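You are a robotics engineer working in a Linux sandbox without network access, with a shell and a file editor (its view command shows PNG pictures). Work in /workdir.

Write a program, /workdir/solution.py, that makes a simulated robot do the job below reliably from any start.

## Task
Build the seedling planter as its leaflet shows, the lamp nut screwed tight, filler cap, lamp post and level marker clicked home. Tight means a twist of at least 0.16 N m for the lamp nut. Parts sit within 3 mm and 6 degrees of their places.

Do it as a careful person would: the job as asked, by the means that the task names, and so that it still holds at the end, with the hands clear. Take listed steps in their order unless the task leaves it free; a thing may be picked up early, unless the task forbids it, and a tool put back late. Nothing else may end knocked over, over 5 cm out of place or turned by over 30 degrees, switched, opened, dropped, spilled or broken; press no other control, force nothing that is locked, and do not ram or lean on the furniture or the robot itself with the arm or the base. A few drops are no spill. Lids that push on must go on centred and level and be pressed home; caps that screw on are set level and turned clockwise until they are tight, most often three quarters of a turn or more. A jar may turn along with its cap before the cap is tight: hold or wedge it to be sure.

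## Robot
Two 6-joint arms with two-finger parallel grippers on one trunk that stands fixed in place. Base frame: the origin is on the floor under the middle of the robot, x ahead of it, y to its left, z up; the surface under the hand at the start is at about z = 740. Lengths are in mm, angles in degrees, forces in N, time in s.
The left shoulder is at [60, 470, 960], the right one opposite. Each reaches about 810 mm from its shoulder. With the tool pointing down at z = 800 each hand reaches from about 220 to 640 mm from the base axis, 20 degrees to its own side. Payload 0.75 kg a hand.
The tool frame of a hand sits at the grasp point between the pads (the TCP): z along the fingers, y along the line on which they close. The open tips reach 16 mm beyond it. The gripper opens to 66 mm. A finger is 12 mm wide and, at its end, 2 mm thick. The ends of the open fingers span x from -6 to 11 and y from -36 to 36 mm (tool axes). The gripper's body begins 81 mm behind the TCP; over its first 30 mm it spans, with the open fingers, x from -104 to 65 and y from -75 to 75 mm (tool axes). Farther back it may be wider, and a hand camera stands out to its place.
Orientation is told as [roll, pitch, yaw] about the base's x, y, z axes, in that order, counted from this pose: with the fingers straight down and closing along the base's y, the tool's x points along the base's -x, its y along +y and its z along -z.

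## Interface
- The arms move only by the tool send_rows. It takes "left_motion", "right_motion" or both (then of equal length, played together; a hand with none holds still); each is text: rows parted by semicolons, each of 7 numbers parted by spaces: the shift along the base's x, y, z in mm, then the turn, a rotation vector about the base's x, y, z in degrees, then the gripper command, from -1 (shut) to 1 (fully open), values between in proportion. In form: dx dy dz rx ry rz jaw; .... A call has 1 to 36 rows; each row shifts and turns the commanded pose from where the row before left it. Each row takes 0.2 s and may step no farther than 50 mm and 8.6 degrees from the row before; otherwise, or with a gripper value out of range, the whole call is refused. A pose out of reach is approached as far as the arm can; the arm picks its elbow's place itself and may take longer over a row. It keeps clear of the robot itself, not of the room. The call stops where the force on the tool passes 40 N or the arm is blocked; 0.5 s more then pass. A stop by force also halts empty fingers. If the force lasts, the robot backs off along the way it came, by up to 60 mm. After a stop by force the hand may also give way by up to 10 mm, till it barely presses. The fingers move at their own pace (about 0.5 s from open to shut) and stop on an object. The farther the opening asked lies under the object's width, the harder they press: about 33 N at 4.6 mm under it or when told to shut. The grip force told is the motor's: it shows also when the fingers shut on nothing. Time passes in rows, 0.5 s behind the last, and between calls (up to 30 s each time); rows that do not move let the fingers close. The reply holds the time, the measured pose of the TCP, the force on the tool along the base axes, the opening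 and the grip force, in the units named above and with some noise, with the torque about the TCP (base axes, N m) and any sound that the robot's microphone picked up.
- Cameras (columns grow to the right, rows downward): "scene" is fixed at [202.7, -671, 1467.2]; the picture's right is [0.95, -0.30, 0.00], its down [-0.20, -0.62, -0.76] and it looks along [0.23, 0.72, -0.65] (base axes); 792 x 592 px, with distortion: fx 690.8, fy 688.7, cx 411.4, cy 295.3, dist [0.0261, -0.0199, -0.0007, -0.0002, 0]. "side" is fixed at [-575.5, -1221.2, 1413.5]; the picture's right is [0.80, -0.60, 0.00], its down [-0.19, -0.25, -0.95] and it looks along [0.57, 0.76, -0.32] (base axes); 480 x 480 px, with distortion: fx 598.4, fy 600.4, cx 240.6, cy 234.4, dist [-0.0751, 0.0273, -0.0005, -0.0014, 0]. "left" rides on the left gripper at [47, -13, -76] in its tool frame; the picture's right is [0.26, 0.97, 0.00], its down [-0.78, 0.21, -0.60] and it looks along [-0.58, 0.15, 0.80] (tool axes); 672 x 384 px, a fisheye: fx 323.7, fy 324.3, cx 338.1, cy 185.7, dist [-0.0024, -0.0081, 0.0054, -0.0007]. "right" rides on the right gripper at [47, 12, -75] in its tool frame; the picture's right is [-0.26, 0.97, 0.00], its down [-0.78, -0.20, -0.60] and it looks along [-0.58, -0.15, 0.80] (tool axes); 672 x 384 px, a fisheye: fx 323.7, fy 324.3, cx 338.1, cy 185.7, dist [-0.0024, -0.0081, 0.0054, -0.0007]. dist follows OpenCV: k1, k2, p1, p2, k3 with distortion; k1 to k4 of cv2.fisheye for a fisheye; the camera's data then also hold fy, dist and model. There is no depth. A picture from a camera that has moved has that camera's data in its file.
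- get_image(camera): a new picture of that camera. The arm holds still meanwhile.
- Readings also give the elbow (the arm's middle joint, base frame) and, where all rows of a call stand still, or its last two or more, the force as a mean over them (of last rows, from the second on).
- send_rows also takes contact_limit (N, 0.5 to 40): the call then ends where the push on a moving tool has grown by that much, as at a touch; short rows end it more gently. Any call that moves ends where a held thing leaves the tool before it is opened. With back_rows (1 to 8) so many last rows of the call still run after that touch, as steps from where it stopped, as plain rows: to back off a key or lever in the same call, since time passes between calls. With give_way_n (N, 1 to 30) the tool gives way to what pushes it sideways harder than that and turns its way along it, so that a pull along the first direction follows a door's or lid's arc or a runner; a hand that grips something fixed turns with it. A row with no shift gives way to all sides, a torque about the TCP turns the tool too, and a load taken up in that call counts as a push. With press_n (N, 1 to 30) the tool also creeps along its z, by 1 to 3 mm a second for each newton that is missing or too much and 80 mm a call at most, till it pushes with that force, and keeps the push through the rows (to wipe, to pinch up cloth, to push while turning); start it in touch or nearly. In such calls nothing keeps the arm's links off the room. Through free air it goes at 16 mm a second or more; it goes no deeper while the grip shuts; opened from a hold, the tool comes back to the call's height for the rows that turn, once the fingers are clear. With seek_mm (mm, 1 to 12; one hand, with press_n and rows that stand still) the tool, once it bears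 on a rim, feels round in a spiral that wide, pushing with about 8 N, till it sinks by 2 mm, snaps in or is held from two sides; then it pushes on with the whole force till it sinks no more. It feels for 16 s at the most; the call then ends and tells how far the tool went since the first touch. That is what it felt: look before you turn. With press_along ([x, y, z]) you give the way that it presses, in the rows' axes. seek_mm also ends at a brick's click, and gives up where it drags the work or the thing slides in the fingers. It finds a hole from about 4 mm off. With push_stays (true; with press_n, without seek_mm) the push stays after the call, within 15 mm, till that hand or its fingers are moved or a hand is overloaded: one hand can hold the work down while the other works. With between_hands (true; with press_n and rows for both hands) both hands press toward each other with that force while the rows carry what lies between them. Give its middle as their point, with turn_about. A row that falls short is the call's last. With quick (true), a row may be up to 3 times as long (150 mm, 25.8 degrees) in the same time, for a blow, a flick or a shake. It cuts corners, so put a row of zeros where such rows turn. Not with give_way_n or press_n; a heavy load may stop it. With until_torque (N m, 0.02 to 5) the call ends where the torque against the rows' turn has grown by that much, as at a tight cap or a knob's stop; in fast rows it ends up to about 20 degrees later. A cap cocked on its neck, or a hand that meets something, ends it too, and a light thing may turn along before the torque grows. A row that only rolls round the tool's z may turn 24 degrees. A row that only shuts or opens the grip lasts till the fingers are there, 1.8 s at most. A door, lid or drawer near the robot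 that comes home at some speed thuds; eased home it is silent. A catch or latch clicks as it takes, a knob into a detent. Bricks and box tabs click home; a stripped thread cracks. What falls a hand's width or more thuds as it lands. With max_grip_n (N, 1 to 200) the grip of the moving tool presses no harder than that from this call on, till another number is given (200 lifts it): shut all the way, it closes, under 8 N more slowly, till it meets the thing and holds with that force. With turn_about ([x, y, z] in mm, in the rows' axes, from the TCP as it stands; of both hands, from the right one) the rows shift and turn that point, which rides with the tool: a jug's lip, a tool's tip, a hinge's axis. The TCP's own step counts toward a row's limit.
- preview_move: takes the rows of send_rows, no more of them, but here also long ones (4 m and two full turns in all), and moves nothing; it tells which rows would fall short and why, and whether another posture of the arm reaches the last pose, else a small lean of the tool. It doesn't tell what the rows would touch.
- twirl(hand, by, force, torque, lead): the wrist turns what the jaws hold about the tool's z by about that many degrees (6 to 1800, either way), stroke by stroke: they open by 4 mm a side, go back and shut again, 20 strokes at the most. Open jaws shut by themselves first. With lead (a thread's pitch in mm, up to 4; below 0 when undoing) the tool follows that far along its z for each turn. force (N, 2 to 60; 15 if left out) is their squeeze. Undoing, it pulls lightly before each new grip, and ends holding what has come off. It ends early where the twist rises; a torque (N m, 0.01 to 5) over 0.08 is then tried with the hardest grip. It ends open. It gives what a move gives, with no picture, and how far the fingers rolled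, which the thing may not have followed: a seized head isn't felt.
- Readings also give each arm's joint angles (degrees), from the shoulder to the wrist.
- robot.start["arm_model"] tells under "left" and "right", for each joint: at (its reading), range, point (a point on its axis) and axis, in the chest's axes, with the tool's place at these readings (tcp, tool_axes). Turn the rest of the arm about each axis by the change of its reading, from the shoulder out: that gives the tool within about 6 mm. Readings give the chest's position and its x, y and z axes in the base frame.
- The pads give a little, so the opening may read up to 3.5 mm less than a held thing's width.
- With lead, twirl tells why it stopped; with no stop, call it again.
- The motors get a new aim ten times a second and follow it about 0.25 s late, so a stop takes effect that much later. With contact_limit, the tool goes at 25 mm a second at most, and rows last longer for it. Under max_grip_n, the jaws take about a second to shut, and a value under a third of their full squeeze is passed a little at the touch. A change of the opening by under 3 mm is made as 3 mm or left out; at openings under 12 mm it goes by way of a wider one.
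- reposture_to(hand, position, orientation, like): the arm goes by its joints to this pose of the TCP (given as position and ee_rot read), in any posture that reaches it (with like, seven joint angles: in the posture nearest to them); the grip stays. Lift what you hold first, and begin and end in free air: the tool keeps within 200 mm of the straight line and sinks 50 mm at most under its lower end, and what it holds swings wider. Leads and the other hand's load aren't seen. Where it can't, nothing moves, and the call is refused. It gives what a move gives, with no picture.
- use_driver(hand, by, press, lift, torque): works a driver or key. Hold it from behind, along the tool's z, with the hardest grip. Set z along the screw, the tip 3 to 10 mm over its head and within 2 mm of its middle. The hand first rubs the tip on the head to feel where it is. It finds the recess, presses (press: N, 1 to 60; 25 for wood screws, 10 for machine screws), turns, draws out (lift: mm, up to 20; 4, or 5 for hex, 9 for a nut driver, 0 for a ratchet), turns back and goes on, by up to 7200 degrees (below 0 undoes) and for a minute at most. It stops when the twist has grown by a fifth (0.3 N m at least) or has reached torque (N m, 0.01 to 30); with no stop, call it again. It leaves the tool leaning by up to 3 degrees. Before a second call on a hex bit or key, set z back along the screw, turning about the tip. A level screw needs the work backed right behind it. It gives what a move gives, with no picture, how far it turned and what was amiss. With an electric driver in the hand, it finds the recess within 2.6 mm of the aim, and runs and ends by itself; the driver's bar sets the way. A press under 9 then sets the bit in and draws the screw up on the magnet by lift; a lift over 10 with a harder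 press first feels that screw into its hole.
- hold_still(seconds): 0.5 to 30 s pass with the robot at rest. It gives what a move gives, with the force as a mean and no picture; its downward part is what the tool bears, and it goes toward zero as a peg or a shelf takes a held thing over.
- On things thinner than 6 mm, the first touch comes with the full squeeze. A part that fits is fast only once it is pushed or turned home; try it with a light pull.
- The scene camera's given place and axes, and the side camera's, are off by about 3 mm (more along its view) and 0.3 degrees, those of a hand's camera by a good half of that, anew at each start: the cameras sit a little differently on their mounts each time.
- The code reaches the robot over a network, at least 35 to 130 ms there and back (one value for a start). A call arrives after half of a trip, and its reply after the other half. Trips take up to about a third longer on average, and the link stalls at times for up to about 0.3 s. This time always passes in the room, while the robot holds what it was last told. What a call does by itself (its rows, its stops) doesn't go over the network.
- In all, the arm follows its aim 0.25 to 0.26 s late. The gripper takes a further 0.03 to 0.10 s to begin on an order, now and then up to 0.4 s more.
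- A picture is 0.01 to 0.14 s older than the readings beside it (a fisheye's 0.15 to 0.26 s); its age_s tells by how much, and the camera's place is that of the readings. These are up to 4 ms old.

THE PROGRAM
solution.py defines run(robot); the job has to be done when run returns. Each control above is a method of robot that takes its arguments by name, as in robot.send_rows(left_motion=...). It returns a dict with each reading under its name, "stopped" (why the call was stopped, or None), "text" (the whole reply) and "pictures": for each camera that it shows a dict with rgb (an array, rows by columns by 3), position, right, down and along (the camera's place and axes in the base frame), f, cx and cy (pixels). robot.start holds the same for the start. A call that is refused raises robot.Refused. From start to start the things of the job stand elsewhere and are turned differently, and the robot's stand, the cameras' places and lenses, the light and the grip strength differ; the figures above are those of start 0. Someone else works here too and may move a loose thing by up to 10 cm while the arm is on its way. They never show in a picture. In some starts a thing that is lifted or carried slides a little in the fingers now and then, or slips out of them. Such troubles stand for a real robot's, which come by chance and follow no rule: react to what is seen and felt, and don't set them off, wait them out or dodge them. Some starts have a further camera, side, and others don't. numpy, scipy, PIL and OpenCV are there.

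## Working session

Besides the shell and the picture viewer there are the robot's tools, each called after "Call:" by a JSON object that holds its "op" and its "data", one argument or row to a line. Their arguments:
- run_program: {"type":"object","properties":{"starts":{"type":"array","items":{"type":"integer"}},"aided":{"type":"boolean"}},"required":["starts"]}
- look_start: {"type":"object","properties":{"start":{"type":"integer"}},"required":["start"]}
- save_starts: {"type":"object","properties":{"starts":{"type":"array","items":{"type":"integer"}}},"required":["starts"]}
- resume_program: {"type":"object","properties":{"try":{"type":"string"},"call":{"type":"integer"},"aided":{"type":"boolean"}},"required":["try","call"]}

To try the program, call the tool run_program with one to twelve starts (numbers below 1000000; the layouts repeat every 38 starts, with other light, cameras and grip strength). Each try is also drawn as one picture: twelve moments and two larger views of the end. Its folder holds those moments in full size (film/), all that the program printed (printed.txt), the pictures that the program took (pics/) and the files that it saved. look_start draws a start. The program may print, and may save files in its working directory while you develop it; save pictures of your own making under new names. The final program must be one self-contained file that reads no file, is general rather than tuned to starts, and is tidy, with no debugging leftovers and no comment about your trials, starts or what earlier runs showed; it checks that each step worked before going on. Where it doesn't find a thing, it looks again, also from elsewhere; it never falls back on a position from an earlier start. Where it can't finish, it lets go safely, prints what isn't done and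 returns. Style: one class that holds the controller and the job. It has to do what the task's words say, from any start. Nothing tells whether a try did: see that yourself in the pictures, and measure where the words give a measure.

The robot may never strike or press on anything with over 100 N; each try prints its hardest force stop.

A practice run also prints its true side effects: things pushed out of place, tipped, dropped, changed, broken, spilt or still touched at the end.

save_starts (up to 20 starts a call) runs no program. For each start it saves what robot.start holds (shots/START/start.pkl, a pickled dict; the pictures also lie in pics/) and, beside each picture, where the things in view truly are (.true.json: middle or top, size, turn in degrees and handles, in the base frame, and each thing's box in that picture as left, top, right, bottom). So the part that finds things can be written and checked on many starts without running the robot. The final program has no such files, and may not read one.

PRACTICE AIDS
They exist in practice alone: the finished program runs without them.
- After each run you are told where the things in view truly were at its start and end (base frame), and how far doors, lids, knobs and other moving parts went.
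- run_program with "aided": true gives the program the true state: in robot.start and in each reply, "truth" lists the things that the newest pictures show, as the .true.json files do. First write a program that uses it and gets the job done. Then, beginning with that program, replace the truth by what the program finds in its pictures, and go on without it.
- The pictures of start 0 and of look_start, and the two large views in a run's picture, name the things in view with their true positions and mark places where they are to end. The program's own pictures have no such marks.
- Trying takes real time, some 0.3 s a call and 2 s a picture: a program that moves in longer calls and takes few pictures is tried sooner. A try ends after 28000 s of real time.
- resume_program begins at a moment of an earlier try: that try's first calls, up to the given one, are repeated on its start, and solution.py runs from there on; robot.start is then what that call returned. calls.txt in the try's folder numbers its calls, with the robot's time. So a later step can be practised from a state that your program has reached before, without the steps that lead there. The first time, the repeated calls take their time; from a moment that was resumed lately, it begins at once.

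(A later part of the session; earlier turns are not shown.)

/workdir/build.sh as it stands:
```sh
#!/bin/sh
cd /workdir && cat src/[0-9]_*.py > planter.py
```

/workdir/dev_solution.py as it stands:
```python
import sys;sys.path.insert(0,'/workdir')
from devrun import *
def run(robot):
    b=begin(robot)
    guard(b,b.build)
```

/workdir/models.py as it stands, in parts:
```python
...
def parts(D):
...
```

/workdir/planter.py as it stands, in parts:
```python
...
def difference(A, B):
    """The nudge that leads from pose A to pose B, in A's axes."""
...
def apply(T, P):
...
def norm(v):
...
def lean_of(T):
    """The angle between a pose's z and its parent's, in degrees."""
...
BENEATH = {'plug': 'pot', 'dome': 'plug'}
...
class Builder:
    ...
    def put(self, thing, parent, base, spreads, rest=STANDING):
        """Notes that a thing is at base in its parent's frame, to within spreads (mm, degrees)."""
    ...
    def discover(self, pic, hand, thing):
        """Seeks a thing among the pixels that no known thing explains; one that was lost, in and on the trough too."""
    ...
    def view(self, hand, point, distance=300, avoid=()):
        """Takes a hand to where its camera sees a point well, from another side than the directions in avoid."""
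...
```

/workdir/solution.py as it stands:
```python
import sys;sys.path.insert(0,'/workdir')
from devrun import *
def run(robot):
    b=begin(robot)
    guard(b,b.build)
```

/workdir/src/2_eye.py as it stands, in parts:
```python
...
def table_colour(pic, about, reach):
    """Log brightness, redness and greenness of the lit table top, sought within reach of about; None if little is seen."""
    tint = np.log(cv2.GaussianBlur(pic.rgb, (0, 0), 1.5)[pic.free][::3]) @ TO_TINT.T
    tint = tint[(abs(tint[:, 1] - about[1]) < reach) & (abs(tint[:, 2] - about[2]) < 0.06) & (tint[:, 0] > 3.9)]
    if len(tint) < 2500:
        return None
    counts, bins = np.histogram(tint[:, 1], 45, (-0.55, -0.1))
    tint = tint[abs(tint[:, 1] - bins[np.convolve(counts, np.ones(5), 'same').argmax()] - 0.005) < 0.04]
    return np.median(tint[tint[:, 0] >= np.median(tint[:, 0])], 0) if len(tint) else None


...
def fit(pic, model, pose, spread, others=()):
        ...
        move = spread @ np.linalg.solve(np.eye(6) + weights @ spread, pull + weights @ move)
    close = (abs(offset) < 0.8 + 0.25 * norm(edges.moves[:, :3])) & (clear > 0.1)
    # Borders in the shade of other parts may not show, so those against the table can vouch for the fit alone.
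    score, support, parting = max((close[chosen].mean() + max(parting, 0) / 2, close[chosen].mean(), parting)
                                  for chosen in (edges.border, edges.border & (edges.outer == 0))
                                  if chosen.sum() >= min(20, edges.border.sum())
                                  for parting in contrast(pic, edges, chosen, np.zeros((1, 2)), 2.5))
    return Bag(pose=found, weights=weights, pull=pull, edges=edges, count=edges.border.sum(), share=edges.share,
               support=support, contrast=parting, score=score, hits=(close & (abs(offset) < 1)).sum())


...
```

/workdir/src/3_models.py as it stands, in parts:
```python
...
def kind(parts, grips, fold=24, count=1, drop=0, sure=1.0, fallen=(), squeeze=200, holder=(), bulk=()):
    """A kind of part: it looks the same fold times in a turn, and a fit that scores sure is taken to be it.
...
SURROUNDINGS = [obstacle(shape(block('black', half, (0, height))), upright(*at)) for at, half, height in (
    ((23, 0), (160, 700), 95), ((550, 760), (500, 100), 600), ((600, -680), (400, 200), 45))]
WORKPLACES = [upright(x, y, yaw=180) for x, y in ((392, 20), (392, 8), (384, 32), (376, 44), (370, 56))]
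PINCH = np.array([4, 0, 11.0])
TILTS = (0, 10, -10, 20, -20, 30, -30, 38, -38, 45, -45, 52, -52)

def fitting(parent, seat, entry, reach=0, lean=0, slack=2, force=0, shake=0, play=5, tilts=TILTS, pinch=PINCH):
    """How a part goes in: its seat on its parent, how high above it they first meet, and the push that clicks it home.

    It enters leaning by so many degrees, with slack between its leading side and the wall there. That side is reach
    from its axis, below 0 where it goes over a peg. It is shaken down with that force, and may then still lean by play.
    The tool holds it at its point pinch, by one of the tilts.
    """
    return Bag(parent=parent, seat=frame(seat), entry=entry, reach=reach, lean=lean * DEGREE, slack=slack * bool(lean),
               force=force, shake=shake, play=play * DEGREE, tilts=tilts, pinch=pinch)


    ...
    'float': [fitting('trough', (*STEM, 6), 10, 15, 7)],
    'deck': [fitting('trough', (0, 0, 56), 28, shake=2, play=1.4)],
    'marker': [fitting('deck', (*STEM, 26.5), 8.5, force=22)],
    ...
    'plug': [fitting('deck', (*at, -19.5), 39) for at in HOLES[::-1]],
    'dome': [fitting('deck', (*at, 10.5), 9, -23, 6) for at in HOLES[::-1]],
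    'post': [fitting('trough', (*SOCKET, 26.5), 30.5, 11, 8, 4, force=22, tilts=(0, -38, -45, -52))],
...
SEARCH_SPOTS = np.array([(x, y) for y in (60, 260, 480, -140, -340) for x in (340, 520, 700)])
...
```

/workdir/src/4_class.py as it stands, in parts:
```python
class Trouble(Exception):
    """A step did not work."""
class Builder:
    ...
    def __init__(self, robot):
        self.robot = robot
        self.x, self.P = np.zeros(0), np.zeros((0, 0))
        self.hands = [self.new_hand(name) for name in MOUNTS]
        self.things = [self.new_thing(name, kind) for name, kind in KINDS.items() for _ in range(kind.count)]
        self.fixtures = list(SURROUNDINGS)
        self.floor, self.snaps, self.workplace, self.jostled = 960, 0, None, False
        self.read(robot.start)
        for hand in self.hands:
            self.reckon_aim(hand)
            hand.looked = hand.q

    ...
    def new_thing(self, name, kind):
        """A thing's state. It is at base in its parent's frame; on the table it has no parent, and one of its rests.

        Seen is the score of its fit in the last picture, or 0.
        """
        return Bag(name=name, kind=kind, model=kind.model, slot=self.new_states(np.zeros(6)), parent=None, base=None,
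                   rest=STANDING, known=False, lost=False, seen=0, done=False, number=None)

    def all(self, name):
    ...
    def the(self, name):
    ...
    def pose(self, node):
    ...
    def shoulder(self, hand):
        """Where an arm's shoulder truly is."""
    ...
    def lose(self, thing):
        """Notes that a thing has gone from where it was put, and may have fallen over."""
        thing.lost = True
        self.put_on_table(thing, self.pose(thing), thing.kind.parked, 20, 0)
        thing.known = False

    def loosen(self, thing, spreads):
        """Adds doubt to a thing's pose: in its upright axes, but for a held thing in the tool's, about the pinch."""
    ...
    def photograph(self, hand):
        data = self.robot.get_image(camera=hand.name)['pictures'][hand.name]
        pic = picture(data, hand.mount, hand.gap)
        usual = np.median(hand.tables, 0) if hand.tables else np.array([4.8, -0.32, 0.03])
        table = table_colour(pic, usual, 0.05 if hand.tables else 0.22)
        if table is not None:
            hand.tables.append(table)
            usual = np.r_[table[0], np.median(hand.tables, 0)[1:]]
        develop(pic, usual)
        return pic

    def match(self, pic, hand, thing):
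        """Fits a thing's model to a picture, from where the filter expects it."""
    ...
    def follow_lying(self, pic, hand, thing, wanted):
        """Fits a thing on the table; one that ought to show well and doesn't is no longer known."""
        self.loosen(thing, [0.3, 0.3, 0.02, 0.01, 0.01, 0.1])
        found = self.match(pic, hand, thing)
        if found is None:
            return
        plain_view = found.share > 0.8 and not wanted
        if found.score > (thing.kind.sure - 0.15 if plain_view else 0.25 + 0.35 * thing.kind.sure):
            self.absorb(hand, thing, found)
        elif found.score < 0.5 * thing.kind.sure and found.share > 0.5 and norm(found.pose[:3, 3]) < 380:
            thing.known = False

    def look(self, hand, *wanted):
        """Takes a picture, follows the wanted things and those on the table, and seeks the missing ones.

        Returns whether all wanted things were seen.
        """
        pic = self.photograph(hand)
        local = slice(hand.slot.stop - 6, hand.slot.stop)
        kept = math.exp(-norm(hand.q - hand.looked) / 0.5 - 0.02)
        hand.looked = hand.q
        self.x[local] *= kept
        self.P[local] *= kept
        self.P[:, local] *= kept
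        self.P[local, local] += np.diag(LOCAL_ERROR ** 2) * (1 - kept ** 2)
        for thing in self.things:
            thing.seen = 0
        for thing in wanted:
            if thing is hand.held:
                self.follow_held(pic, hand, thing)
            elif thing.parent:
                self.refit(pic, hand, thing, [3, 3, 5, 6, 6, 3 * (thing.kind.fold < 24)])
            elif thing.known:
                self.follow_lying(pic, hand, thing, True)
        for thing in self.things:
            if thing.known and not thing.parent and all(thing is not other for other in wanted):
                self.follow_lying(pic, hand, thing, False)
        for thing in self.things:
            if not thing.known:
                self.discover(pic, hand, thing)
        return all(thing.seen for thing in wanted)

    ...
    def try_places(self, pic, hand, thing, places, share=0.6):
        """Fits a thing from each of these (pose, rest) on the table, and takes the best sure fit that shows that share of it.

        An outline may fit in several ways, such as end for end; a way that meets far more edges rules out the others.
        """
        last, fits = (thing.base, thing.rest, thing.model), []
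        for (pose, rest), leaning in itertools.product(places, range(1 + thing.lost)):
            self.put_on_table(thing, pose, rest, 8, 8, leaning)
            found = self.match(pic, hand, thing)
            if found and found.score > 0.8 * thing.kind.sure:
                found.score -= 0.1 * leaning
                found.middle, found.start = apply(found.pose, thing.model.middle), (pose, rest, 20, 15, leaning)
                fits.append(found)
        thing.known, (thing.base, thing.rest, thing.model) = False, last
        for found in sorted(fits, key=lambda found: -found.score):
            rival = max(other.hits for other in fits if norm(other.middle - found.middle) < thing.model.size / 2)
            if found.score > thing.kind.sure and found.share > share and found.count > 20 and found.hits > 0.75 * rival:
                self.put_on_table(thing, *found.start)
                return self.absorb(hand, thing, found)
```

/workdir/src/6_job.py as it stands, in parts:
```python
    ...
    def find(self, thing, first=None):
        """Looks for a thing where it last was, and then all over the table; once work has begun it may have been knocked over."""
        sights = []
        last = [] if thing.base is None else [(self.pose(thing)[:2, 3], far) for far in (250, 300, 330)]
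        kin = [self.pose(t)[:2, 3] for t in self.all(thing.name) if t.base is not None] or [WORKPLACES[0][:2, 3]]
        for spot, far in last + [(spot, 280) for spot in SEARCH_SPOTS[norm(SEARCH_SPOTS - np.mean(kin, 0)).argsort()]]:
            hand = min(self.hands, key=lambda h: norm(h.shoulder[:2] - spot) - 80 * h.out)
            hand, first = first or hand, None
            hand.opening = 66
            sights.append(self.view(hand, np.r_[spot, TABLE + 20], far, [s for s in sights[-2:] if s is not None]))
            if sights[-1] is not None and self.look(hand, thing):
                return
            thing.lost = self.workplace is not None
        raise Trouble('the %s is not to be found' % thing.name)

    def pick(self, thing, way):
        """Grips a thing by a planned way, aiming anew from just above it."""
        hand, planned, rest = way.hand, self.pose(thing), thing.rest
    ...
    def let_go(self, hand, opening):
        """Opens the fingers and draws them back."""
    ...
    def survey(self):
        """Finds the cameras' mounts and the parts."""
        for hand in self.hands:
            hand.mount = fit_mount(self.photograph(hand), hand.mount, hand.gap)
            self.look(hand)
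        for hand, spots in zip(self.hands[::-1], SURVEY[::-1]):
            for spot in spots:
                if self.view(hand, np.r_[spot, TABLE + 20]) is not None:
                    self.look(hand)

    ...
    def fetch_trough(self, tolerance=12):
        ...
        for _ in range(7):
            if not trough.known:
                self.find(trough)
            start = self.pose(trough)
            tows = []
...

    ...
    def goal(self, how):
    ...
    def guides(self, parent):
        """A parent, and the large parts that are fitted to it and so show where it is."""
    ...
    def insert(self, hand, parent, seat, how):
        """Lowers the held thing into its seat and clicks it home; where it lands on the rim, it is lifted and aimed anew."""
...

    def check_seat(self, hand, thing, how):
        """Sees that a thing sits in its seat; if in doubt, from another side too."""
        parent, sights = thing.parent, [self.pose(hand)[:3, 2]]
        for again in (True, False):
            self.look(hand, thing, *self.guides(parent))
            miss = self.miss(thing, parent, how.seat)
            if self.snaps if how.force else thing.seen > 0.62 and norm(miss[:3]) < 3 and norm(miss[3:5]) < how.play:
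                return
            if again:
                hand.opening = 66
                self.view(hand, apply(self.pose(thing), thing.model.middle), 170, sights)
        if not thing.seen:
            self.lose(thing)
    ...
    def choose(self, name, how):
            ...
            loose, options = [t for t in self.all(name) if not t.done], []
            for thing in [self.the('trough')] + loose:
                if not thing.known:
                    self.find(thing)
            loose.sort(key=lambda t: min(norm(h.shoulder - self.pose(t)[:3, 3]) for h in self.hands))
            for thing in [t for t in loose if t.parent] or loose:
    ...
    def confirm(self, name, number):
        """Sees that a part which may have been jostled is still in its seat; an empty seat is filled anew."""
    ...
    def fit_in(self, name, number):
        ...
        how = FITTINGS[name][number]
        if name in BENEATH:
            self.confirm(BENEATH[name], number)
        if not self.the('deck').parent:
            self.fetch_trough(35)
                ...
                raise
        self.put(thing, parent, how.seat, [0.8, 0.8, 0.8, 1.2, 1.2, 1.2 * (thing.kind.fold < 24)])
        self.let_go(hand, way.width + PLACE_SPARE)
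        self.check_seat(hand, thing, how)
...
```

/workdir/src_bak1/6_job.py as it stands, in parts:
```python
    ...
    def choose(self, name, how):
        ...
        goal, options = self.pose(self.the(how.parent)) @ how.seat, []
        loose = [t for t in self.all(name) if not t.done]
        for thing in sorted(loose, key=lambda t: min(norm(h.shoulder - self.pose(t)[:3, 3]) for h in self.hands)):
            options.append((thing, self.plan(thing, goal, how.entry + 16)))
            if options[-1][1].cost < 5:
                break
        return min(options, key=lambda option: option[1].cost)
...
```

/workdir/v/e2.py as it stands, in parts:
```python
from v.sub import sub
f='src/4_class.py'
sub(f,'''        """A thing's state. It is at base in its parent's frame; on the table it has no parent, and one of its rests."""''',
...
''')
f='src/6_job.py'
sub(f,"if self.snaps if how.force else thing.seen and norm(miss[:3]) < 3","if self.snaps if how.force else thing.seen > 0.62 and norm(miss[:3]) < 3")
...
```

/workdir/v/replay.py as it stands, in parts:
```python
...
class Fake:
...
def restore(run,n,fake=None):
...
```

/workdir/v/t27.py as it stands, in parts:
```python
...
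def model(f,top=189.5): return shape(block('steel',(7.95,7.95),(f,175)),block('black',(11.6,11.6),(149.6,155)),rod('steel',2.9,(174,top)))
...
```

View /workdir/v/a.png

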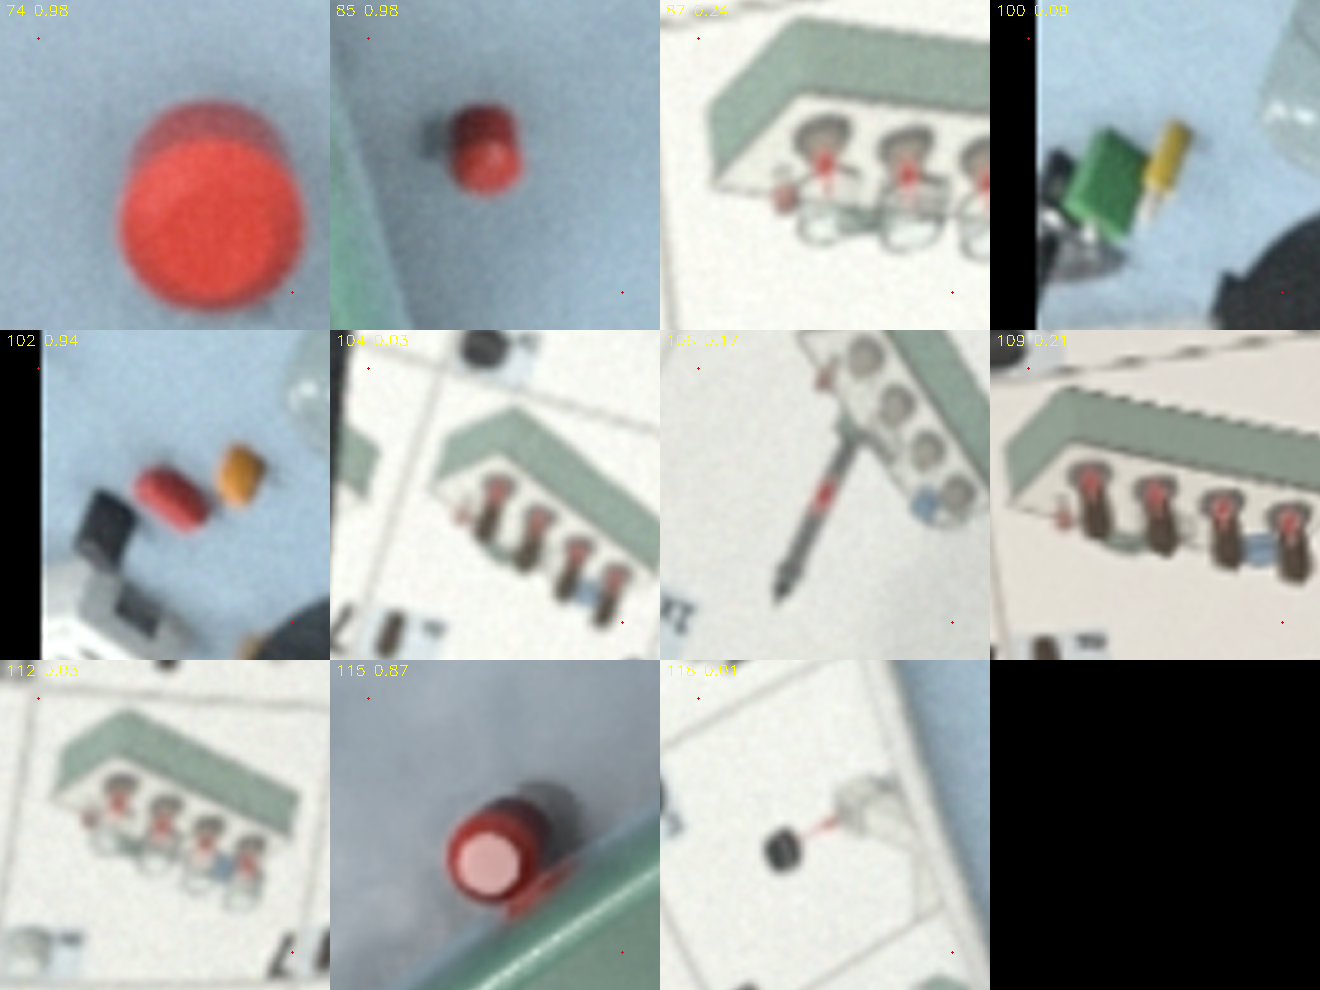

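```bash
cd /workdir && cat v/t41.py; cat > v/e50.py <<'EOF'
from v.sub import sub
# table tint
sub('src/2_eye.py',"""    tint = tint[(abs(tint[:, 1] - about[1]) < reach) & (abs(tint[:, 2] - about[2]) < 0.06) & (tint[:, 0] > 3.9)]
""","""    tint = tint[(abs(tint[:, 1:] - about[1:]) < reach).all(1) & (tint[:, 0] > 3.9)]
""")
sub('src/2_eye.py',"np.histogram(tint[:, 1], 45, (-0.55, -0.1))","np.histogram(tint[:, 1], 110, (-0.8, 0.3))")
sub('src/4_class.py',"np.array([4.8, -0.32, 0.03])","np.array([4.8, -0.27, 0.03])")
sub('src/4_class.py',"0.05 if hand.tables else 0.22)","(0.05, 0.06) if hand.tables else (0.5, 0.1))")
# partial views
sub('src/2_eye.py',"""               support=support, contrast=parting, score=score, hits=(close & (abs(offset) < 1)).sum())""",
"""               support=support, contrast=parting, score=score, hits=(close & (abs(offset) < 1)).sum(), doubt=doubt)""")
sub('src/4_class.py',"""        \"\"\"Fits a thing on the table; one that ought to show well and doesn't is no longer known.\"\"\"
        self.loosen(thing, [0.3, 0.3, 0.02, 0.01, 0.01, 0.1])
        found = self.match(pic, hand, thing)
        if found is None:
            return
""","""        \"\"\"Fits a thing on the table; one that ought to show well and doesn't is no longer known.

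        A part of a thing may fit in a wrong place, so it counts only where the thing is closely known already.
        \"\"\"
        self.loosen(thing, [0.3, 0.3, 0.02, 0.01, 0.01, 0.1])
        found = self.match(pic, hand, thing)
        if found is None or not wanted and found.share < 0.6 and found.doubt > 20:
            return
""")
sub('src/4_class.py',"""            thing.known = False

    def look(""","""            thing.known, thing.vanished = False, True

    def look(""")
sub('src/4_class.py',"""        for thing in self.things:
            if thing.known and not thing.parent and all(""","""        for thing in sorted(self.things, key=lambda thing: thing.kind.count):
            if thing.known and not thing.parent and all(""")
sub('src/4_class.py',"""        Seen is the score of its fit in the last picture, or 0.
""","""        Seen is the score of its fit in the last picture, or 0; hint is a place where something like it showed.
""")
sub('src/4_class.py',"known=False, lost=False, seen=0, done=False, number=None)","known=False, vanished=False, lost=False, seen=0, hint=None, done=False, number=None)")
sub('src/4_class.py',"""        self.fixtures = list(SURROUNDINGS)
""","""        self.prior, self.fixtures = self.P.copy(), list(SURROUNDINGS)
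""")
sub('src/6_job.py',"""        \"\"\"Finds the cameras' mounts and the parts.\"\"\"
        for hand in self.hands:
""","""        \"\"\"Finds the cameras' mounts and the parts, from scratch.\"\"\"
        self.x, self.P = 0 * self.x, self.prior.copy()
        for thing in self.things:
            thing.known, thing.vanished, thing.base = False, False, None
        for hand in self.hands:
""")
sub('src/6_job.py',"""                    self.look(hand)

    def find_all""","""                    self.look(hand)
        if self.the('trough').vanished:
            raise Trouble('the pictures do not agree on where the trough is')

    def find_all""")
# hints and a leaning toward standing
sub('src/4_class.py',"""            if found and found.score > 0.8 * thing.kind.sure:
                found.score -= 0.1 * leaning
                found.middle, found.start = apply(found.pose, thing.model.middle), (pose, rest, 20, 15, leaning)
                fits.append(found)
        thing.known, (thing.base, thing.rest, thing.model) = False, last
        for found in sorted(fits, key=lambda found: -found.score):
            rival = max(other.hits for other in fits if norm(other.middle - found.middle) < thing.model.size / 2)
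""","""            if found and found.score > 0.7 * thing.kind.sure:
                found.score -= 0.1 * leaning
                found.middle, found.start = apply(found.pose, thing.model.middle), (pose, rest, 20, 15, leaning)
                fits.append(found)
        fits.sort(key=lambda found: 0.15 * (lean_of(found.start[1]) > 1) - found.score)
        thing.known, (thing.base, thing.rest, thing.model) = False, last
        thing.hint = apply(self.pose(hand) @ hand.mount, fits[0].middle) if fits else None
        for found in fits:
            rival = max(other.hits for other in fits if norm(other.middle - found.middle) < thing.model.size / 2)
""")
sub('src/6_job.py',"""        \"\"\"Looks for a thing where it last was, and then all over the table; once work has begun it may have been knocked over.\"\"\"
        sights = []
        last = [] if thing.base is None else [(self.pose(thing)[:2, 3], far) for far in (250, 300, 330)]
        kin = [self.pose(t)[:2, 3] for t in self.all(thing.name) if t.base is not None] or [WORKPLACES[0][:2, 3]]
        for spot, far in last + [(spot, 280) for spot in SEARCH_SPOTS[norm(SEARCH_SPOTS - np.mean(kin, 0)).argsort()]]:
            hand = min(self.hands, key=lambda h: norm(h.shoulder[:2] - spot) - 80 * h.out)
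            hand, first = first or hand, None
            hand.opening = 66
            sights.append(self.view(hand, np.r_[spot, TABLE + 20], far, [s for s in sights[-2:] if s is not None]))
            if sights[-1] is not None and self.look(hand, thing):
                return
            thing.lost = self.workplace is not None
""","""        \"\"\"Looks for a thing where it last was, then all over the table, and closely wherever something like it shows.

        Once work has begun it may have been knocked over.
        \"\"\"
        views = [] if thing.base is None else [(self.pose(thing)[:2, 3], far) for far in (250, 300, 330)]
        kin = [self.pose(t)[:2, 3] for t in self.all(thing.name) if t.base is not None] or [WORKPLACES[0][:2, 3]]
        views += [(spot, 280) for spot in SEARCH_SPOTS[norm(SEARCH_SPOTS - np.mean(kin, 0)).argsort()]]
        sights, hints = [], []
        while views:
            spot, far = views.pop(0)
            hand = min(self.hands, key=lambda h: norm(h.shoulder[:2] - spot) - 80 * h.out)
            hand, first = first or hand, None
            hand.opening = 66
            sights.append(self.view(hand, np.r_[spot, TABLE + 20], far, [s for s in sights[-2:] if s is not None]))
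            if sights[-1] is not None and self.look(hand, thing):
                return
            thing.lost = self.workplace is not None
            if thing.hint is not None and len(hints) < 5 and all(norm(thing.hint - hint) > 30 for hint in hints):
                hints.append(thing.hint)
                views[:0] = [(thing.hint[:2], far + thing.model.size) for far in (170, 200)]
""")
# seats
sub('src/3_models.py',"""def fitting(parent, seat, entry, reach=0, lean=0, slack=2, force=0, shake=0, play=5, tilts=TILTS, pinch=PINCH):""",
"""def fitting(parent, seat, entry, reach=0, lean=0, slack=2, force=0, shake=0, play=(3, 5), tilts=TILTS, pinch=PINCH):""")
sub('src/3_models.py',"""    from its axis, below 0 where it goes over a peg. It is shaken down with that force, and may then still lean by play.
    The tool holds it at its point pinch, by one of the tilts.""","""    from its axis, below 0 where it goes over a peg. It is shaken down with that force, and may then seem off its seat
    by play (mm, degrees). The tool holds it at its point pinch, by one of the tilts.""")
sub('src/3_models.py',"play=play * DEGREE,","play=np.multiply(play, (1, DEGREE)),")
sub('src/3_models.py',"shake=2, play=1.4)","shake=2, play=(3, 1.4))")
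sub('src/3_models.py',"9, -23, 6) for at","9, -23, 6, play=(4.5, 8)) for at")
EOF
PYTHONPATH=. python v/e50.py && cat v/t42.py; grep -n "miss dome\|look . .*dome" runs/036_start5[14]/printed.txt | cut -c1-200 | tail -50
```

```text
"""re-discover: run n name [lost]"""
import sys;sys.path.insert(0,'/workdir')
from v.replay import *
run=glob.glob('runs/%s*'%sys.argv[1])[0];F=Fake(run);out=[]
for a in sys.argv[2:]:
    n,name,*k=a.split(':');b,h=restore(run,int(n),F)
    t=next((t for t in b.all(name) if not t.known),b.the(name));t.known=False;t.lost=bool(k);t0=time.time()
    b.discover(b.pic,h,t)
    print(a,t.known,fmt(b.pose(t)) if t.known else '',['%.2f/%d'%(e[1].score,e[1].hits)+'*'*e[2] for e in b.fits if e[1].score>.7],'%.1fs'%(time.time()-t0))
"""phantoms at empty seats vs true ones at check_seat"""
import sys;sys.path.insert(0,'/workdir')
from v.replay import *
import copy,collections
res=collections.defaultdict(list)
for run in sys.argv[1:]:
    F=Fake(run)
    for f in sorted(glob.glob(run+'/ov/*.pkl'),key=lambda f:int(os.path.basename(f)[:-4])):
        n=int(os.path.basename(f)[:-4]);c=load(f)['state']
        cand=[t for t in c['things'] if t.parent is not None and not hasattr(t.parent,'shoulder') and not t.done and t.name in('pot','plug','dome','pump','float')]
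        if not cand or any(h.held for h in c['hands']): continue
        b,h=restore(run,n,F);t=[t for t in b.all(cand[0].name) if t.parent and not t.done][0]
        k=sum(u.done for u in b.all(t.name));name=t.name
        def test(u,how,tag):
            b.put(u,b.the(how.parent),how.seat,[.8,.8,.8,1.2,1.2,0]);u.seen=False;b.fits=[]
            b.refit(b.pic,h,u,[3,3,5,6,6,0]);m=difference(b.pose(u.parent)@how.seat,b.pose(u))
            ok=u.seen and norm(m[:3])<3 and norm(m[3:5])<how.play
            g=[e[1] for e in b.fits if e[2]] or [e[1] for e in b.fits]
            if g: res[u.name,tag].append((round(g[0].score,2),round(g[0].hits/len(g[0].edges.P),2),int(ok),n))
        x,P=b.x.copy(),b.P.copy()
        test(t,FITTINGS[name][k],'true');b.x,b.P=x.copy(),P.copy()
        if name in('pot','plug','dome') and k<3: test([u for u in b.all(name) if not u.done and u is not t][0],FITTINGS[name][k+1],'empty')
        if name=='pump': test(b.the('float'),FITTINGS['float'][0],'empty')
        b.x,b.P=x.copy(),P.copy()
        nxt={'pot':'plug','plug':'dome'}.get(name)
        if nxt: test(b.the(nxt),FITTINGS[nxt][k],'empty')
for k in sorted(res):
    v=np.array(res[k]);print(k,len(v),'accepted',int(v[:,2].sum()),'score',np.percentile(v[:,0],[0,10,50,90,100]).round(2),'hits',np.percentile(v[:,1],[0,10,50,90,100]).round(2), [tuple(r) for r in res[k] if k[1]=='empty' and r[2]][:8])
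runs/036_start51/printed.txt:3:#4  look r  +head(532,-300)[0.79/0.84/205] +post(685,-301)[0.83/0.39/194] +dome(424,-384)[0.72/0.58/60] +cap(425,10)[0.93/0.94/58] +marker(436,-90)[0.79/0.98/48]
runs/036_start51/printed.txt:8:#9  look r  +dome(520,-397)[0.59/0.56/74] +dome(602,-381)[0.57/0.58/47]
runs/036_start51/printed.txt:10:#11  look r  +dome(693,-412)[0.69/0.68/74]
runs/036_start51/printed.txt:469:#395  look r dome[0.55/0.50/74] d=[-0.4  2.2  0.3 -0.   0.   0. ]
runs/036_start51/printed.txt:475:#401  look r dome[0.65/0.41/54] d=[-1.   1.3  0.6  1.   1.  -0. ]
runs/036_start51/printed.txt:477:#403  look r dome[] d=[-0.1  0.4 -0.1  0.   0.1  0.1] deck[1.00/0.72/34] d=[ 0.3  0.2 -0.   0.   0.   0.1]
runs/036_start51/printed.txt:480:#406  look r dome[0.85/0.27/40] d=[-2.3  1.9 -2.8  3.4  3.1  0.1] deck[1.00/0.69/33] d=[-0.1 -0.2  0.   0.   0.  -0. ]
runs/036_start51/printed.txt:481:#406  miss dome [-2.5 -0.3 -0.3  3.   2.8  0.1]
runs/036_start51/printed.txt:483:#407  miss dome [-0.2 -0.3 -0.5 -0.1  0.1  0. ]
runs/036_start51/printed.txt:486:#410  look r dome[0.84/0.20/74] d=[-0.7 -2.1  2.1 -6.8 -0.1 -0.1] deck[0.98/0.76/55] d=[-0.3  0.   0.   0.   0.  -0.1]
runs/036_start51/printed.txt:487:#410  miss dome [-0.4 -2.   2.1 -6.8 -0.1  0. ]
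runs/036_start51/printed.txt:489:#412  look r dome[0.58/0.73/58] d=[ 0.   0.3 -1.5 -0.1  0.1  0. ] deck[1.00/0.92/48] d=[ 0.   0.2  0.   0.  -0.   0. ]
runs/036_start51/printed.txt:490:#412  miss dome [-0.4 -2.2  0.6 -6.8  0.   0. ]
runs/036_start54/printed.txt:3:#4  look r  +head(494,-301)[0.79/0.89/210] +post(666,-314)[0.84/0.46/192] +dome(324,-385)[0.59/0.62/74] +nut(519,-234)[0.85/0.84/34]
runs/036_start54/printed.txt:6:#7  look r  +trough(554,30)[0.96/0.88/240] +dome(459,-400)[0.54/0.68/74]
runs/036_start54/printed.txt:8:#9  look r  +dome(578,-391)[0.54/0.70/74]
runs/036_start54/printed.txt:10:#11  look r  +dome(686,-388)[0.53/0.76/74]
runs/036_start54/printed.txt:491:#411  look r dome[0.82/0.55/74] d=[-0.3  1.7  0.  -0.   0.   0. ]
runs/036_start54/printed.txt:496:#416  look r dome[0.71/0.44/58] d=[ 0.2 -1.2  0.1 -0.2  0.6 -0.1]
runs/036_start54/printed.txt:498:#418  look r dome[] d=[ 1.3  0.4  1.1  0.1 -0.1  0.1] deck[1.00/0.92/52] d=[ 0.7  0.2 -0.1  0.   0.  -0.1]
runs/036_start54/printed.txt:501:#421  look r dome[] d=[-0.1  0.2  0.2 -0.  -0.  -0. ] deck[1.00/0.99/42] d=[ 0.2  0.1 -0.  -0.   0.   0. ]
runs/036_start54/printed.txt:502:#421  miss dome [ 0.8 -3.5 -0.9 -0.8  0.1 -0. ]
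runs/036_start54/printed.txt:504:#422  miss dome [-1.  -1.5 -2.8 -0.2  0.2  0.4]
runs/036_start54/printed.txt:507:#425  look r dome[0.85/0.37/74] d=[ 1.6  1.1  0.2  0.2 -0.7  0.1] deck[1.00/0.91/60] d=[ 0.2  0.  -0.   0.   0.   0.1]
runs/036_start54/printed.txt:508:#425  miss dome [ 1.4  0.9  0.3  0.2 -0.7 -0. ]
runs/036_start54/printed.txt:512:#427  look r dome[0.85/0.33/74] d=[ 2.1  2.9  0.1 -0.   0.   0. ]
runs/036_start54/printed.txt:518:#433  look r dome[0.71/0.34/56] d=[-0.1 -0.2  0.2 -0.1  0.1  0. ]
runs/036_start54/printed.txt:520:#436  look r dome[] d=[-0.9  1.   1.1  0.   0.1  0. ] deck[1.00/0.86/42] d=[-0.4  0.7 -0.1 -0.   0.   0.1]
runs/036_start54/printed.txt:524:#440  look r dome[] d=[ 0.1 -0.2 -0.4 -0.  -0.   0. ] deck[0.96/0.81/33] d=[-0.1 -0.   0.  -0.  -0.  -0.1]
runs/036_start54/printed.txt:525:#440  miss dome [-1.7 -1.9 -1.2 -0.6  0.3  0.4]
runs/036_start54/printed.txt:527:#441  miss dome [-2.5 -2.3 -3.6 -0.8  0.3  0.3]
runs/036_start54/printed.txt:530:#444  look r dome[0.51/0.16/74] d=[ 0.6  0.2  0.2 -0.1  0.2  0. ] deck[1.00/0.91/43] d=[ 0.1 -0.3 -0.  -0.   0.   0. ]
runs/036_start54/printed.txt:531:#444  miss dome [ 0.6  0.5  0.2 -0.1  0.2 -0. ]
runs/036_start54/printed.txt:533:#446  look r dome[0.65/0.43/52] d=[ 3.2  0.6 -1.7 -1.9 -3.1  0. ] deck[1.00/0.87/61] d=[ 0.3  0.4 -0.   0.   0.   0. ]
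runs/036_start54/printed.txt:534:#446  miss dome [ 3.5  0.6 -1.5 -2.1 -2.9 -0. ]
```

```bash
cd /workdir && cat > v/e51.py <<'EOF'
from v.sub import sub
sub('src/6_job.py',"""    def pick(self, thing, way):
""","""    def find_missing(self, *things):
        for thing in things:
            if not thing.known:
                self.find(thing)

    def pick(self, thing, way):
""")
sub('src/6_job.py',"""        for thing in self.things:
            if not thing.known:
                self.find(thing)
        leaflet,""","""        self.find_missing(*self.things)
        leaflet,""")
sub('src/6_job.py',"""            if not trough.known:
                self.find(trough)
            start""","""            self.find_missing(trough)
            start""")
sub('src/6_job.py',"""            for thing in [self.the('trough')] + loose:
                if not thing.known:
                    self.find(thing)
""","""            self.find_missing(self.the('trough'), *loose)
""")
sub('src/6_job.py',"""        if name in BENEATH:
            self.confirm(BENEATH[name], number)
""","""        loose = [t for t in self.all(name) if not t.done]
        self.find_missing(*loose)
        if name in BENEATH and all(norm(difference(self.goal(how), self.pose(t))[:2]) > 35 for t in loose):
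            self.confirm(BENEATH[name], number)
""")
sub('src/6_job.py',"""        for again in (True, False):
            self.look(hand, thing, *self.guides(parent))
            miss = self.miss(thing, parent, how.seat)
            if self.snaps if how.force else thing.seen > 0.62 and norm(miss[:3]) < 3 and norm(miss[3:5]) < how.play:
                return
            if again:
                hand.opening = 66
                self.view(hand, apply(self.pose(thing), thing.model.middle), 170, sights)
""","""        for again, least in ((True, 0.62), (False, 0.56)):
            self.look(hand, thing, *self.guides(parent))
            miss = self.miss(thing, parent, how.seat)
            if self.snaps if how.force else thing.seen > least and ((norm(miss[:3]), norm(miss[3:5])) < how.play).all():
                return
            if again:
                hand.opening = 66
                self.view(hand, apply(self.pose(thing), thing.model.middle), 170, sights)
                self.put_in_seat(thing, how)
""")
sub('src/6_job.py',"""    def check_seat(self""","""    def put_in_seat(self, thing, how):
        self.put(thing, self.the(how.parent), how.seat, [0.8, 0.8, 0.8, 1.2, 1.2, 1.2 * (thing.kind.fold < 24)])

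    def check_seat(self""")
sub('src/6_job.py',"""        self.put(thing, parent, how.seat, [0.8, 0.8, 0.8, 1.2, 1.2, 1.2 * (thing.kind.fold < 24)])
        self.let_go(""","""        self.put_in_seat(thing, how)
        self.let_go(""")
EOF
PYTHONPATH=. python v/e51.py && ./build.sh && python - <<'EOF'
import sys;sys.path.insert(0,'/workdir')
from v.replay import *
run='runs/036_start42';F=Fake(run)
for n in (85,115):
    b,h=restore(run,n,F);t=b.the('marker');t.known=False;t.lost=True
    b.discover(b.pic,h,t)
    print(n,t.known,fmt(b.pose(t)),t.hint,sorted(['%.2f/%d/%d'%(e[1].score,e[1].hits,lean_of(b.pose(h)@h.mount@e[1].pose))+'*'*e[2] for e in b.fits if e[1].score>.6])[::-1])
EOF
```

```text
85 True (501.1,-28.5,740.0 y0.0 l0.0) [501.05 -28.47 747.48] ['1.26/41/89', '1.15/49/0*', '1.13/45/86', '1.11/44/89', '1.05/51/2', '0.99/44/87', '0.93/23/89', '0.87/25/89']
115 False (502.0,-25.5,748.0 y-90.0 l90.0) [304.63 109.29 745.73] ['0.91/29/90', '0.88/30/89', '0.87/37/85', '0.82/55/8', '0.82/55/0', '0.77/24/90', '0.76/30/93', '0.72/26/85']
```

```bash
cd /workdir
cp dev_solution.py solution.py; OMP_NUM_THREADS=1 timeout 500 python v/dry.py 3 | tail -5
```

```text
3 t=826 pics=129 cpu=24 pumL2/20P floL0/0P capL0/-10P marR0/0P pumL2/-20 capR1/-20 potL4/-45 domR1/-20 posR1/-30P domR3/-38
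```

Call:
{"op": "run_program", "data": {
  "starts": [42,45,48,51,39,59,60,63,64,65,67,70],
  "aided": true
}}

```text
start 42: the program ran to its end; ended at 1022 s after 597 calls; force stops 0; side effects: none; picture: runs/037_start42/film.png
truly, at the start (base frame, mm): planter trough middle [594.0, 49.0, 771.0], turned -85.0 degrees; water pump middle [415.0, 155.0, 765.0], turned -111.0 degrees; level float middle [385.0, 77.0, 782.0], turned -82.0 degrees; planter deck middle [538.0, 292.0, 757.0], turned 5.0 degrees; net pot middle [417.0, 401.0, 760.0], turned -89.0 degrees; seedling plug middle [358.0, 463.0, 770.0], turned -94.0 degrees; grow dome middle [422.0, -381.0, 760.0], turned -65.0 degrees; net pot middle [527.0, 411.0, 760.0], turned -86.0 degrees; seedling plug middle [458.0, 459.0, 770.0], turned -73.0 degrees; grow dome middle [505.0, -398.0, 760.0], turned -98.0 degrees; net pot middle [594.0, 418.0, 760.0], turned -90.0 degrees; seedling plug middle [538.0, 490.0, 770.0], turned 10.0 degrees; grow dome middle [593.0, -384.0, 760.0], turned -105.0 degrees; net pot middle [672.0, 412.0, 760.0], turned -107.0 degrees; seedling plug middle [758.0, 469.0, 770.0], turned 48.0 degrees; grow dome middle [694.0, -364.0, 760.0], turned -106.0 degrees
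truly, at the end (base frame, mm): planter trough middle [387.0, 3.0, 771.0], turned 180.0 degrees; water pump middle [431.0, -7.0, 771.0], turned 0.0 degrees; level float middle [282.0, -8.0, 788.0], turned -81.0 degrees; planter deck middle [386.0, 22.0, 813.0], turned 180.0 degrees; net pot middle [281.0, 44.0, 794.0], turned -88.0 degrees; seedling plug middle [281.0, 44.0, 806.0], turned -94.0 degrees; grow dome middle [281.0, 45.0, 826.0], turned -66.0 degrees; net pot middle [351.0, 45.0, 794.0], turned -84.0 degrees; seedling plug middle [351.0, 45.0, 806.0], turned -71.0 degrees; grow dome middle [351.0, 45.0, 826.0], turned -99.0 degrees; net pot middle [420.0, 43.0, 794.0], turned -90.0 degrees; seedling plug middle [421.0, 43.0, 806.0], turned 14.0 degrees; grow dome middle [421.0, 44.0, 826.0], turned -111.0 degrees; net pot middle [492.0, 43.0, 794.0], turned -142.0 degrees; seedling plug middle [492.0, 43.0, 806.0], turned -17.0 degrees; grow dome middle [493.0, 44.0, 826.0], turned -107.0 degrees
drive r 1 mv [ 0.  -0.2  0.5  0.1 -0.3 -0. ] err [-0.02  0.14 -0.45 -0.12  0.25  0.03] tcp [0.9 0.1 1. ] 
#586    drive r 1 mv [ 0.  -0.1  0.4  0.1 -0.3 -0. ] err [-0.04  0.1   0.22 -0.04 -0.07  0.01] tcp [ 0.1 -0.7 -2.1] 
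#587  grip 0 gap 28.8 F 32.7
   #589 send_rows STOP stopped in row 5 (right hand): the torque grew by the amount asked; the commanded pose is now the measured one []
#589    roll to 140 at -66.2 twist -0.21 gap 28.8 z 962.4 stopped in row 5 (right hand): the torque grew by the amount asked; the commanded pose is now the measured one
#590    roll to -58 at -60.7 twist 0.31 gap 28.8 z 962.4 
#591    roll to -53 at -55.2 twist 0.35 gap 28.8 z 962.4 
#592  grip 46 gap 45.8 F 0.1
#593  grip 46 gap 45.8 F 0.0
#594    drive r 5 mv [ -0.    1.6 -11.6  -0.    9.9   0. ] err [-0.11 -0.31  1.01  0.03 -0.43 -0.97] tcp [-0.2 -1.6 -2.3] C F[-17.9, -21.6, -9.7] gap 45.8
#595  look r nut[0.98/0.84/43] d=[ 0.1  0.4 -0.7 -0.1  0.2 -0.1] head[1.00/0.90/89] d=[-0.   0.3  0.1 -1.1 -0.3 -0.7]
#595  miss nut [-0.1  0.  -0.7 -1.5  0.2  0.5]
The planter is built.
#596    drive r 18 mv [-38.5 -59.9  84.1  -0.5 -24.7  68.3] err [-0.61 -0.1   0.31  0.32 -0.45 -1.69] tcp [ 0.3 -1.4 -1.1] 
#597    drive l 2 mv [-0.4  1.4 -0.2 -0.2  0.1 -0.5] err [ 0.25  0.95 -0.08 -0.08 -0.03  0.41] tcp [ 1.   0.5 -3.4] 
#597 CHECKPOINT end t=1022 real 2451
trough(391.4,16.7,739.8 y179.4 l0.2); deck(391.0,17.0,796.3 y179.3 l0.4); head(390.5,-62.0,921.4 y179.1 l1.4); post(390.6,-61.4,766.0 y179.6 l0.1); pump(435.9,-12.0,746.0 y179.1 l0.3); pot(285.9,40.7,776.1 y179.3 l1.5); pot(426.3,38.7,775.3 y179.3 l1.5); pot(496.3,37.6,775.0 y179.3 l1.0); pot(356.4,39.8,775.5 y179.3 l0.5); plug(355.7,39.6,777.0 y179.3 l0.8); plug(286.0,40.6,777.5 y179.3 l0.5); plug(426.6,38.0,776.5 y179.3 l1.9); plug(496.2,38.2,776.4 y179.3 l0.3); dome(285.9,40.6,807.8 y179.3 l1.0); dome(356.5,40.4,807.6 y179.3 l0.7); dome(425.9,39.1,807.2 y179.3 l0.3); dome(497.4,38.4,806.8 y179.3 l1.4); float(285.4,-12.6,746.0 y179.4 l0.2); cap(495.8,-14.2,806.6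 y179.3 l0.5); nut(390.7,-61.5,943.0 y179.6 l0.2); marker(286.6,-11.4,823.5 y179.3 l1.2)
left off [ 0.73  0.31 -0.66 -4.69 -1.09 -1.97] sag [ 0.   -0.03 -0.01  0.04  0.18  0.  ] shift [ 1.54  4.4  -0.58] lag [-0.08 -0.15 -0.08 -0.57 -0.29 -0.3   0.11  1.22  0.36  0.13  0.11  0.12]
right off [-0.58  0.27 -0.12 -0.19 -2.11 -1.68] sag [ 0.   -0.   -0.03  0.27  0.11  0.  ] shift [-9.59 -1.79  0.46] lag [-0.08 -0.15 -0.07 -0.55 -0.38 -0.3   0.14  1.07  0.22  0.05  0.08  0.19]

start 45: the program ran to its end; ended at 1015 s after 594 calls; force stops 1, the hardest at 40 N; side effects: none; picture: runs/037_start45/film.png
truly, at the start (base frame, mm): planter trough middle [553.0, 63.0, 771.0], turned -91.0 degrees; water pump middle [375.0, 127.0, 765.0], turned -82.0 degrees; level float middle [438.0, 69.0, 782.0], turned -101.0 degrees; planter deck middle [528.0, 296.0, 757.0], turned 2.0 degrees; net pot middle [324.0, 300.0, 760.0], turned -110.0 degrees; seedling plug middle [340.0, 425.0, 770.0], turned -98.0 degrees; grow dome middle [447.0, -369.0, 760.0], turned -94.0 degrees; net pot middle [507.0, 404.0, 760.0], turned -126.0 degrees; seedling plug middle [385.0, 478.0, 770.0], turned -2.0 degrees; grow dome middle [520.0, -413.0, 760.0], turned -101.0 degrees; net pot middle [580.0, 405.0, 760.0], turned -107.0 degrees; seedling plug middle [524.0, 476.0, 770.0], turned 25.0 degrees; grow dome middle [542.0, -335.0, 760.0], turned -85.0 degrees; net pot middle [684.0, 422.0, 760.0], turned -100.0 degrees; seedling plug middle [756.0, 347.0, 770.0], turned 30.0 degrees; grow dome middle [749.0, -388.0, 760.0], turned -64.0 degrees
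truly, at the end (base frame, mm): planter trough middle [398.0, 1.0, 771.0], turned -180.0 degrees; water pump middle [443.0, -9.0, 771.0], turned 0.0 degrees; level float middle [294.0, -11.0, 788.0], turned -99.0 degrees; planter deck middle [398.0, 18.0, 813.0], turned -180.0 degrees; net pot middle [292.0, 39.0, 794.0], turned -109.0 degrees; seedling plug middle [291.0, 40.0, 806.0], turned -97.0 degrees; grow dome middle [291.0, 39.0, 826.0], turned -92.0 degrees; net pot middle [362.0, 40.0, 794.0], turned -123.0 degrees; seedling plug middle [361.0, 40.0, 806.0], turned 1.0 degrees; grow dome middle [362.0, 39.0, 826.0], turned -100.0 degrees; net pot middle [432.0, 41.0, 794.0], turned -104.0 degrees; seedling plug middle [432.0, 41.0, 806.0], turned 31.0 degrees; grow dome middle [432.0, 41.0, 826.0], turned -99.0 degrees; net pot middle [504.0, 41.0, 794.0], turned -115.0 degrees; seedling plug middle [504.0, 41.0, 806.0], turned 30.0 degrees; grow dome middle [504.0, 41.0, 826.0], turned -4.0 degrees
 [ -0.2  -0.1 179.1  -0.1  -0.2   0. ]
#583  look r nut[1.00/0.69/53] d=[-0.4  0.2 -1.  -0.  -0.1  0. ] head[0.93/0.51/57] d=[-0.1  0.2  0.  -0.   0.   0. ]
#584  grip 0 gap 29.1 F 26.0
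   #585 send_rows STOP stopped in row 6 (right hand): the torque grew by the amount asked; the commanded pose is now the measured one []
#585    roll to 140 at -61.5 twist -0.14 gap 28.6 z 965.6 stopped in row 6 (right hand): the torque grew by the amount asked; the commanded pose is now the measured one
#586    roll to -53 at -55.1 twist 0.18 gap 28.6 z 965.7 
#587    roll to -47 at -49.0 twist 0.27 gap 28.6 z 965.4 
#588    roll to -41 at -43.0 twist 0.37 gap 28.6 z 965.5 
#589  grip 46 gap 45.4 F 0.0
#590  grip 46 gap 45.4 F 0.1
#591    drive r 5 mv [ -0.    3.3 -14.7  -0.   11.4   0. ] err [-0.03  0.09  0.41 -0.   -0.12 -0.77] tcp [-0.  -0.5 -2.8] C F[-17.2, -21.2, -9.5] gap 45.4
#592  look r nut[1.00/0.89/45] d=[ 0.2  0.1 -0.4 -0.1  0.2  0. ] head[1.00/0.90/78] d=[-0.   0.1  0.1 -0.9  0.1 -0.7]
#592  miss nut [-0.5  0.2 -0.2 -1.6 -0.2  0.8]
The planter is built.
#593    drive r 16 mv [-38.5 -66.8  95.2  -0.2 -29.2  55.2] err [-0.53  0.25  0.35  0.26 -0.8  -1.59] tcp [ 1.4 -0.9 -2.8] 
#594    drive l 2 mv [-0.2  1.7 -0.1  0.1 -0.4  0.1] err [ 0.08  0.6   0.09 -0.05  0.22  0.23] tcp [-0.8  0.4 -3. ] 
#594 CHECKPOINT end t=1015 real 2368
trough(402.7,24.5,739.9 y-178.3 l0.1); deck(402.8,24.2,796.4 y-178.4 l0.1); head(404.9,-53.9,921.9 y-179.4 l1.7); post(405.1,-53.8,766.2 y-178.5 l0.1); pump(448.7,-1.8,746.2 y-178.9 l0.2); pot(297.1,43.4,775.4 y-178.4 l0.5); pot(436.9,47.4,775.6 y-178.4 l1.1); pot(367.5,45.4,775.2 y-178.4 l0.6); pot(506.3,49.7,774.6 y-178.4 l0.7); plug(367.3,45.6,776.7 y-178.4 l0.9); plug(296.5,43.0,776.7 y-178.4 l0.9); plug(437.1,46.6,776.7 y-178.4 l0.8); plug(507.3,48.4,777.0 y-178.4 l1.2); dome(296.1,43.1,807.3 y-178.4 l0.9); dome(365.6,44.3,807.2 y-178.4 l1.4); dome(436.8,47.3,807.2 y-178.4 l0.3); dome(507.6,48.8,806.9 y-178.4 l1.0); float(298.9,-8.5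,746.3 y-178.3 l0.3); cap(508.3,-3.1,807.1 y-178.4 l0.5); nut(405.3,-53.5,944.0 y-178.5 l0.1); marker(298.8,-8.1,823.2 y-178.4 l0.5)
left off [0.7  0.11 0.29 0.37 1.58 4.41] sag [ 0.    0.01 -0.04  0.01 -0.08  0.  ] shift [4.51 2.36 1.02] lag [-0.08 -0.15 -0.06 -0.7  -0.36 -0.3   0.14  1.3   0.29  0.09  0.21  0.13]
right off [ 0.26  0.24 -0.09  1.81 -2.69 -0.82] sag [ 0.   -0.01 -0.03  0.15 -0.08  0.  ] shift [ 0.92 -1.19  0.36] lag [-0.08 -0.15 -0.08 -0.39 -0.21 -0.3   0.14  1.03  0.24  0.13  0.11  0.07]

start 48: the program ran to its end; ended at 1079 s after 581 calls; force stops 0; side effects: none; picture: runs/037_start48/film.png
truly, at the start (base frame, mm): planter trough middle [594.0, 56.0, 771.0], turned -90.0 degrees; water pump middle [410.0, 177.0, 765.0], turned -69.0 degrees; level float middle [480.0, 196.0, 782.0], turned -94.0 degrees; planter deck middle [528.0, 299.0, 757.0], turned -2.0 degrees; net pot middle [329.0, 352.0, 760.0], turned -119.0 degrees; seedling plug middle [435.0, 499.0, 770.0], turned -112.0 degrees; grow dome middle [355.0, -348.0, 760.0], turned -78.0 degrees; net pot middle [490.0, 417.0, 760.0], turned -92.0 degrees; seedling plug middle [505.0, 499.0, 770.0], turned -64.0 degrees; grow dome middle [504.0, -377.0, 760.0], turned -93.0 degrees; net pot middle [553.0, 420.0, 760.0], turned -105.0 degrees; seedling plug middle [582.0, 480.0, 770.0], turned -2.0 degrees; grow dome middle [597.0, -401.0, 760.0], turned -100.0 degrees; net pot middle [723.0, 278.0, 760.0], turned -97.0 degrees; seedling plug middle [759.0, 376.0, 770.0], turned 84.0 degrees; grow dome middle [688.0, -366.0, 760.0], turned -109.0 degrees
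truly, at the end (base frame, mm): planter trough middle [396.0, 2.0, 771.0], turned 179.0 degrees; water pump middle [441.0, -8.0, 771.0], turned -1.0 degrees; level float middle [291.0, -7.0, 788.0], turned -84.0 degrees; planter deck middle [396.0, 21.0, 813.0], turned 179.0 degrees; net pot middle [290.0, 43.0, 794.0], turned -122.0 degrees; seedling plug middle [291.0, 43.0, 806.0], turned -115.0 degrees; grow dome middle [291.0, 44.0, 826.0], turned -79.0 degrees; net pot middle [360.0, 43.0, 794.0], turned -94.0 degrees; seedling plug middle [360.0, 44.0, 806.0], turned -66.0 degrees; grow dome middle [360.0, 43.0, 826.0], turned -93.0 degrees; net pot middle [430.0, 43.0, 794.0], turned -103.0 degrees; seedling plug middle [430.0, 43.0, 806.0], turned -1.0 degrees; grow dome middle [431.0, 44.0, 826.0], turned -98.0 degrees; net pot middle [501.0, 41.0, 794.0], turned -131.0 degrees; seedling plug middle [500.0, 41.0, 806.0], turned 78.0 degrees; grow dome middle [502.0, 42.0, 826.0], turned -110.0 degrees
ad[0.93/0.48/56] d=[-0.2  0.   0.  -0.  -0.  -0.1]
#569  grip 0 gap 29.0 F 26.9
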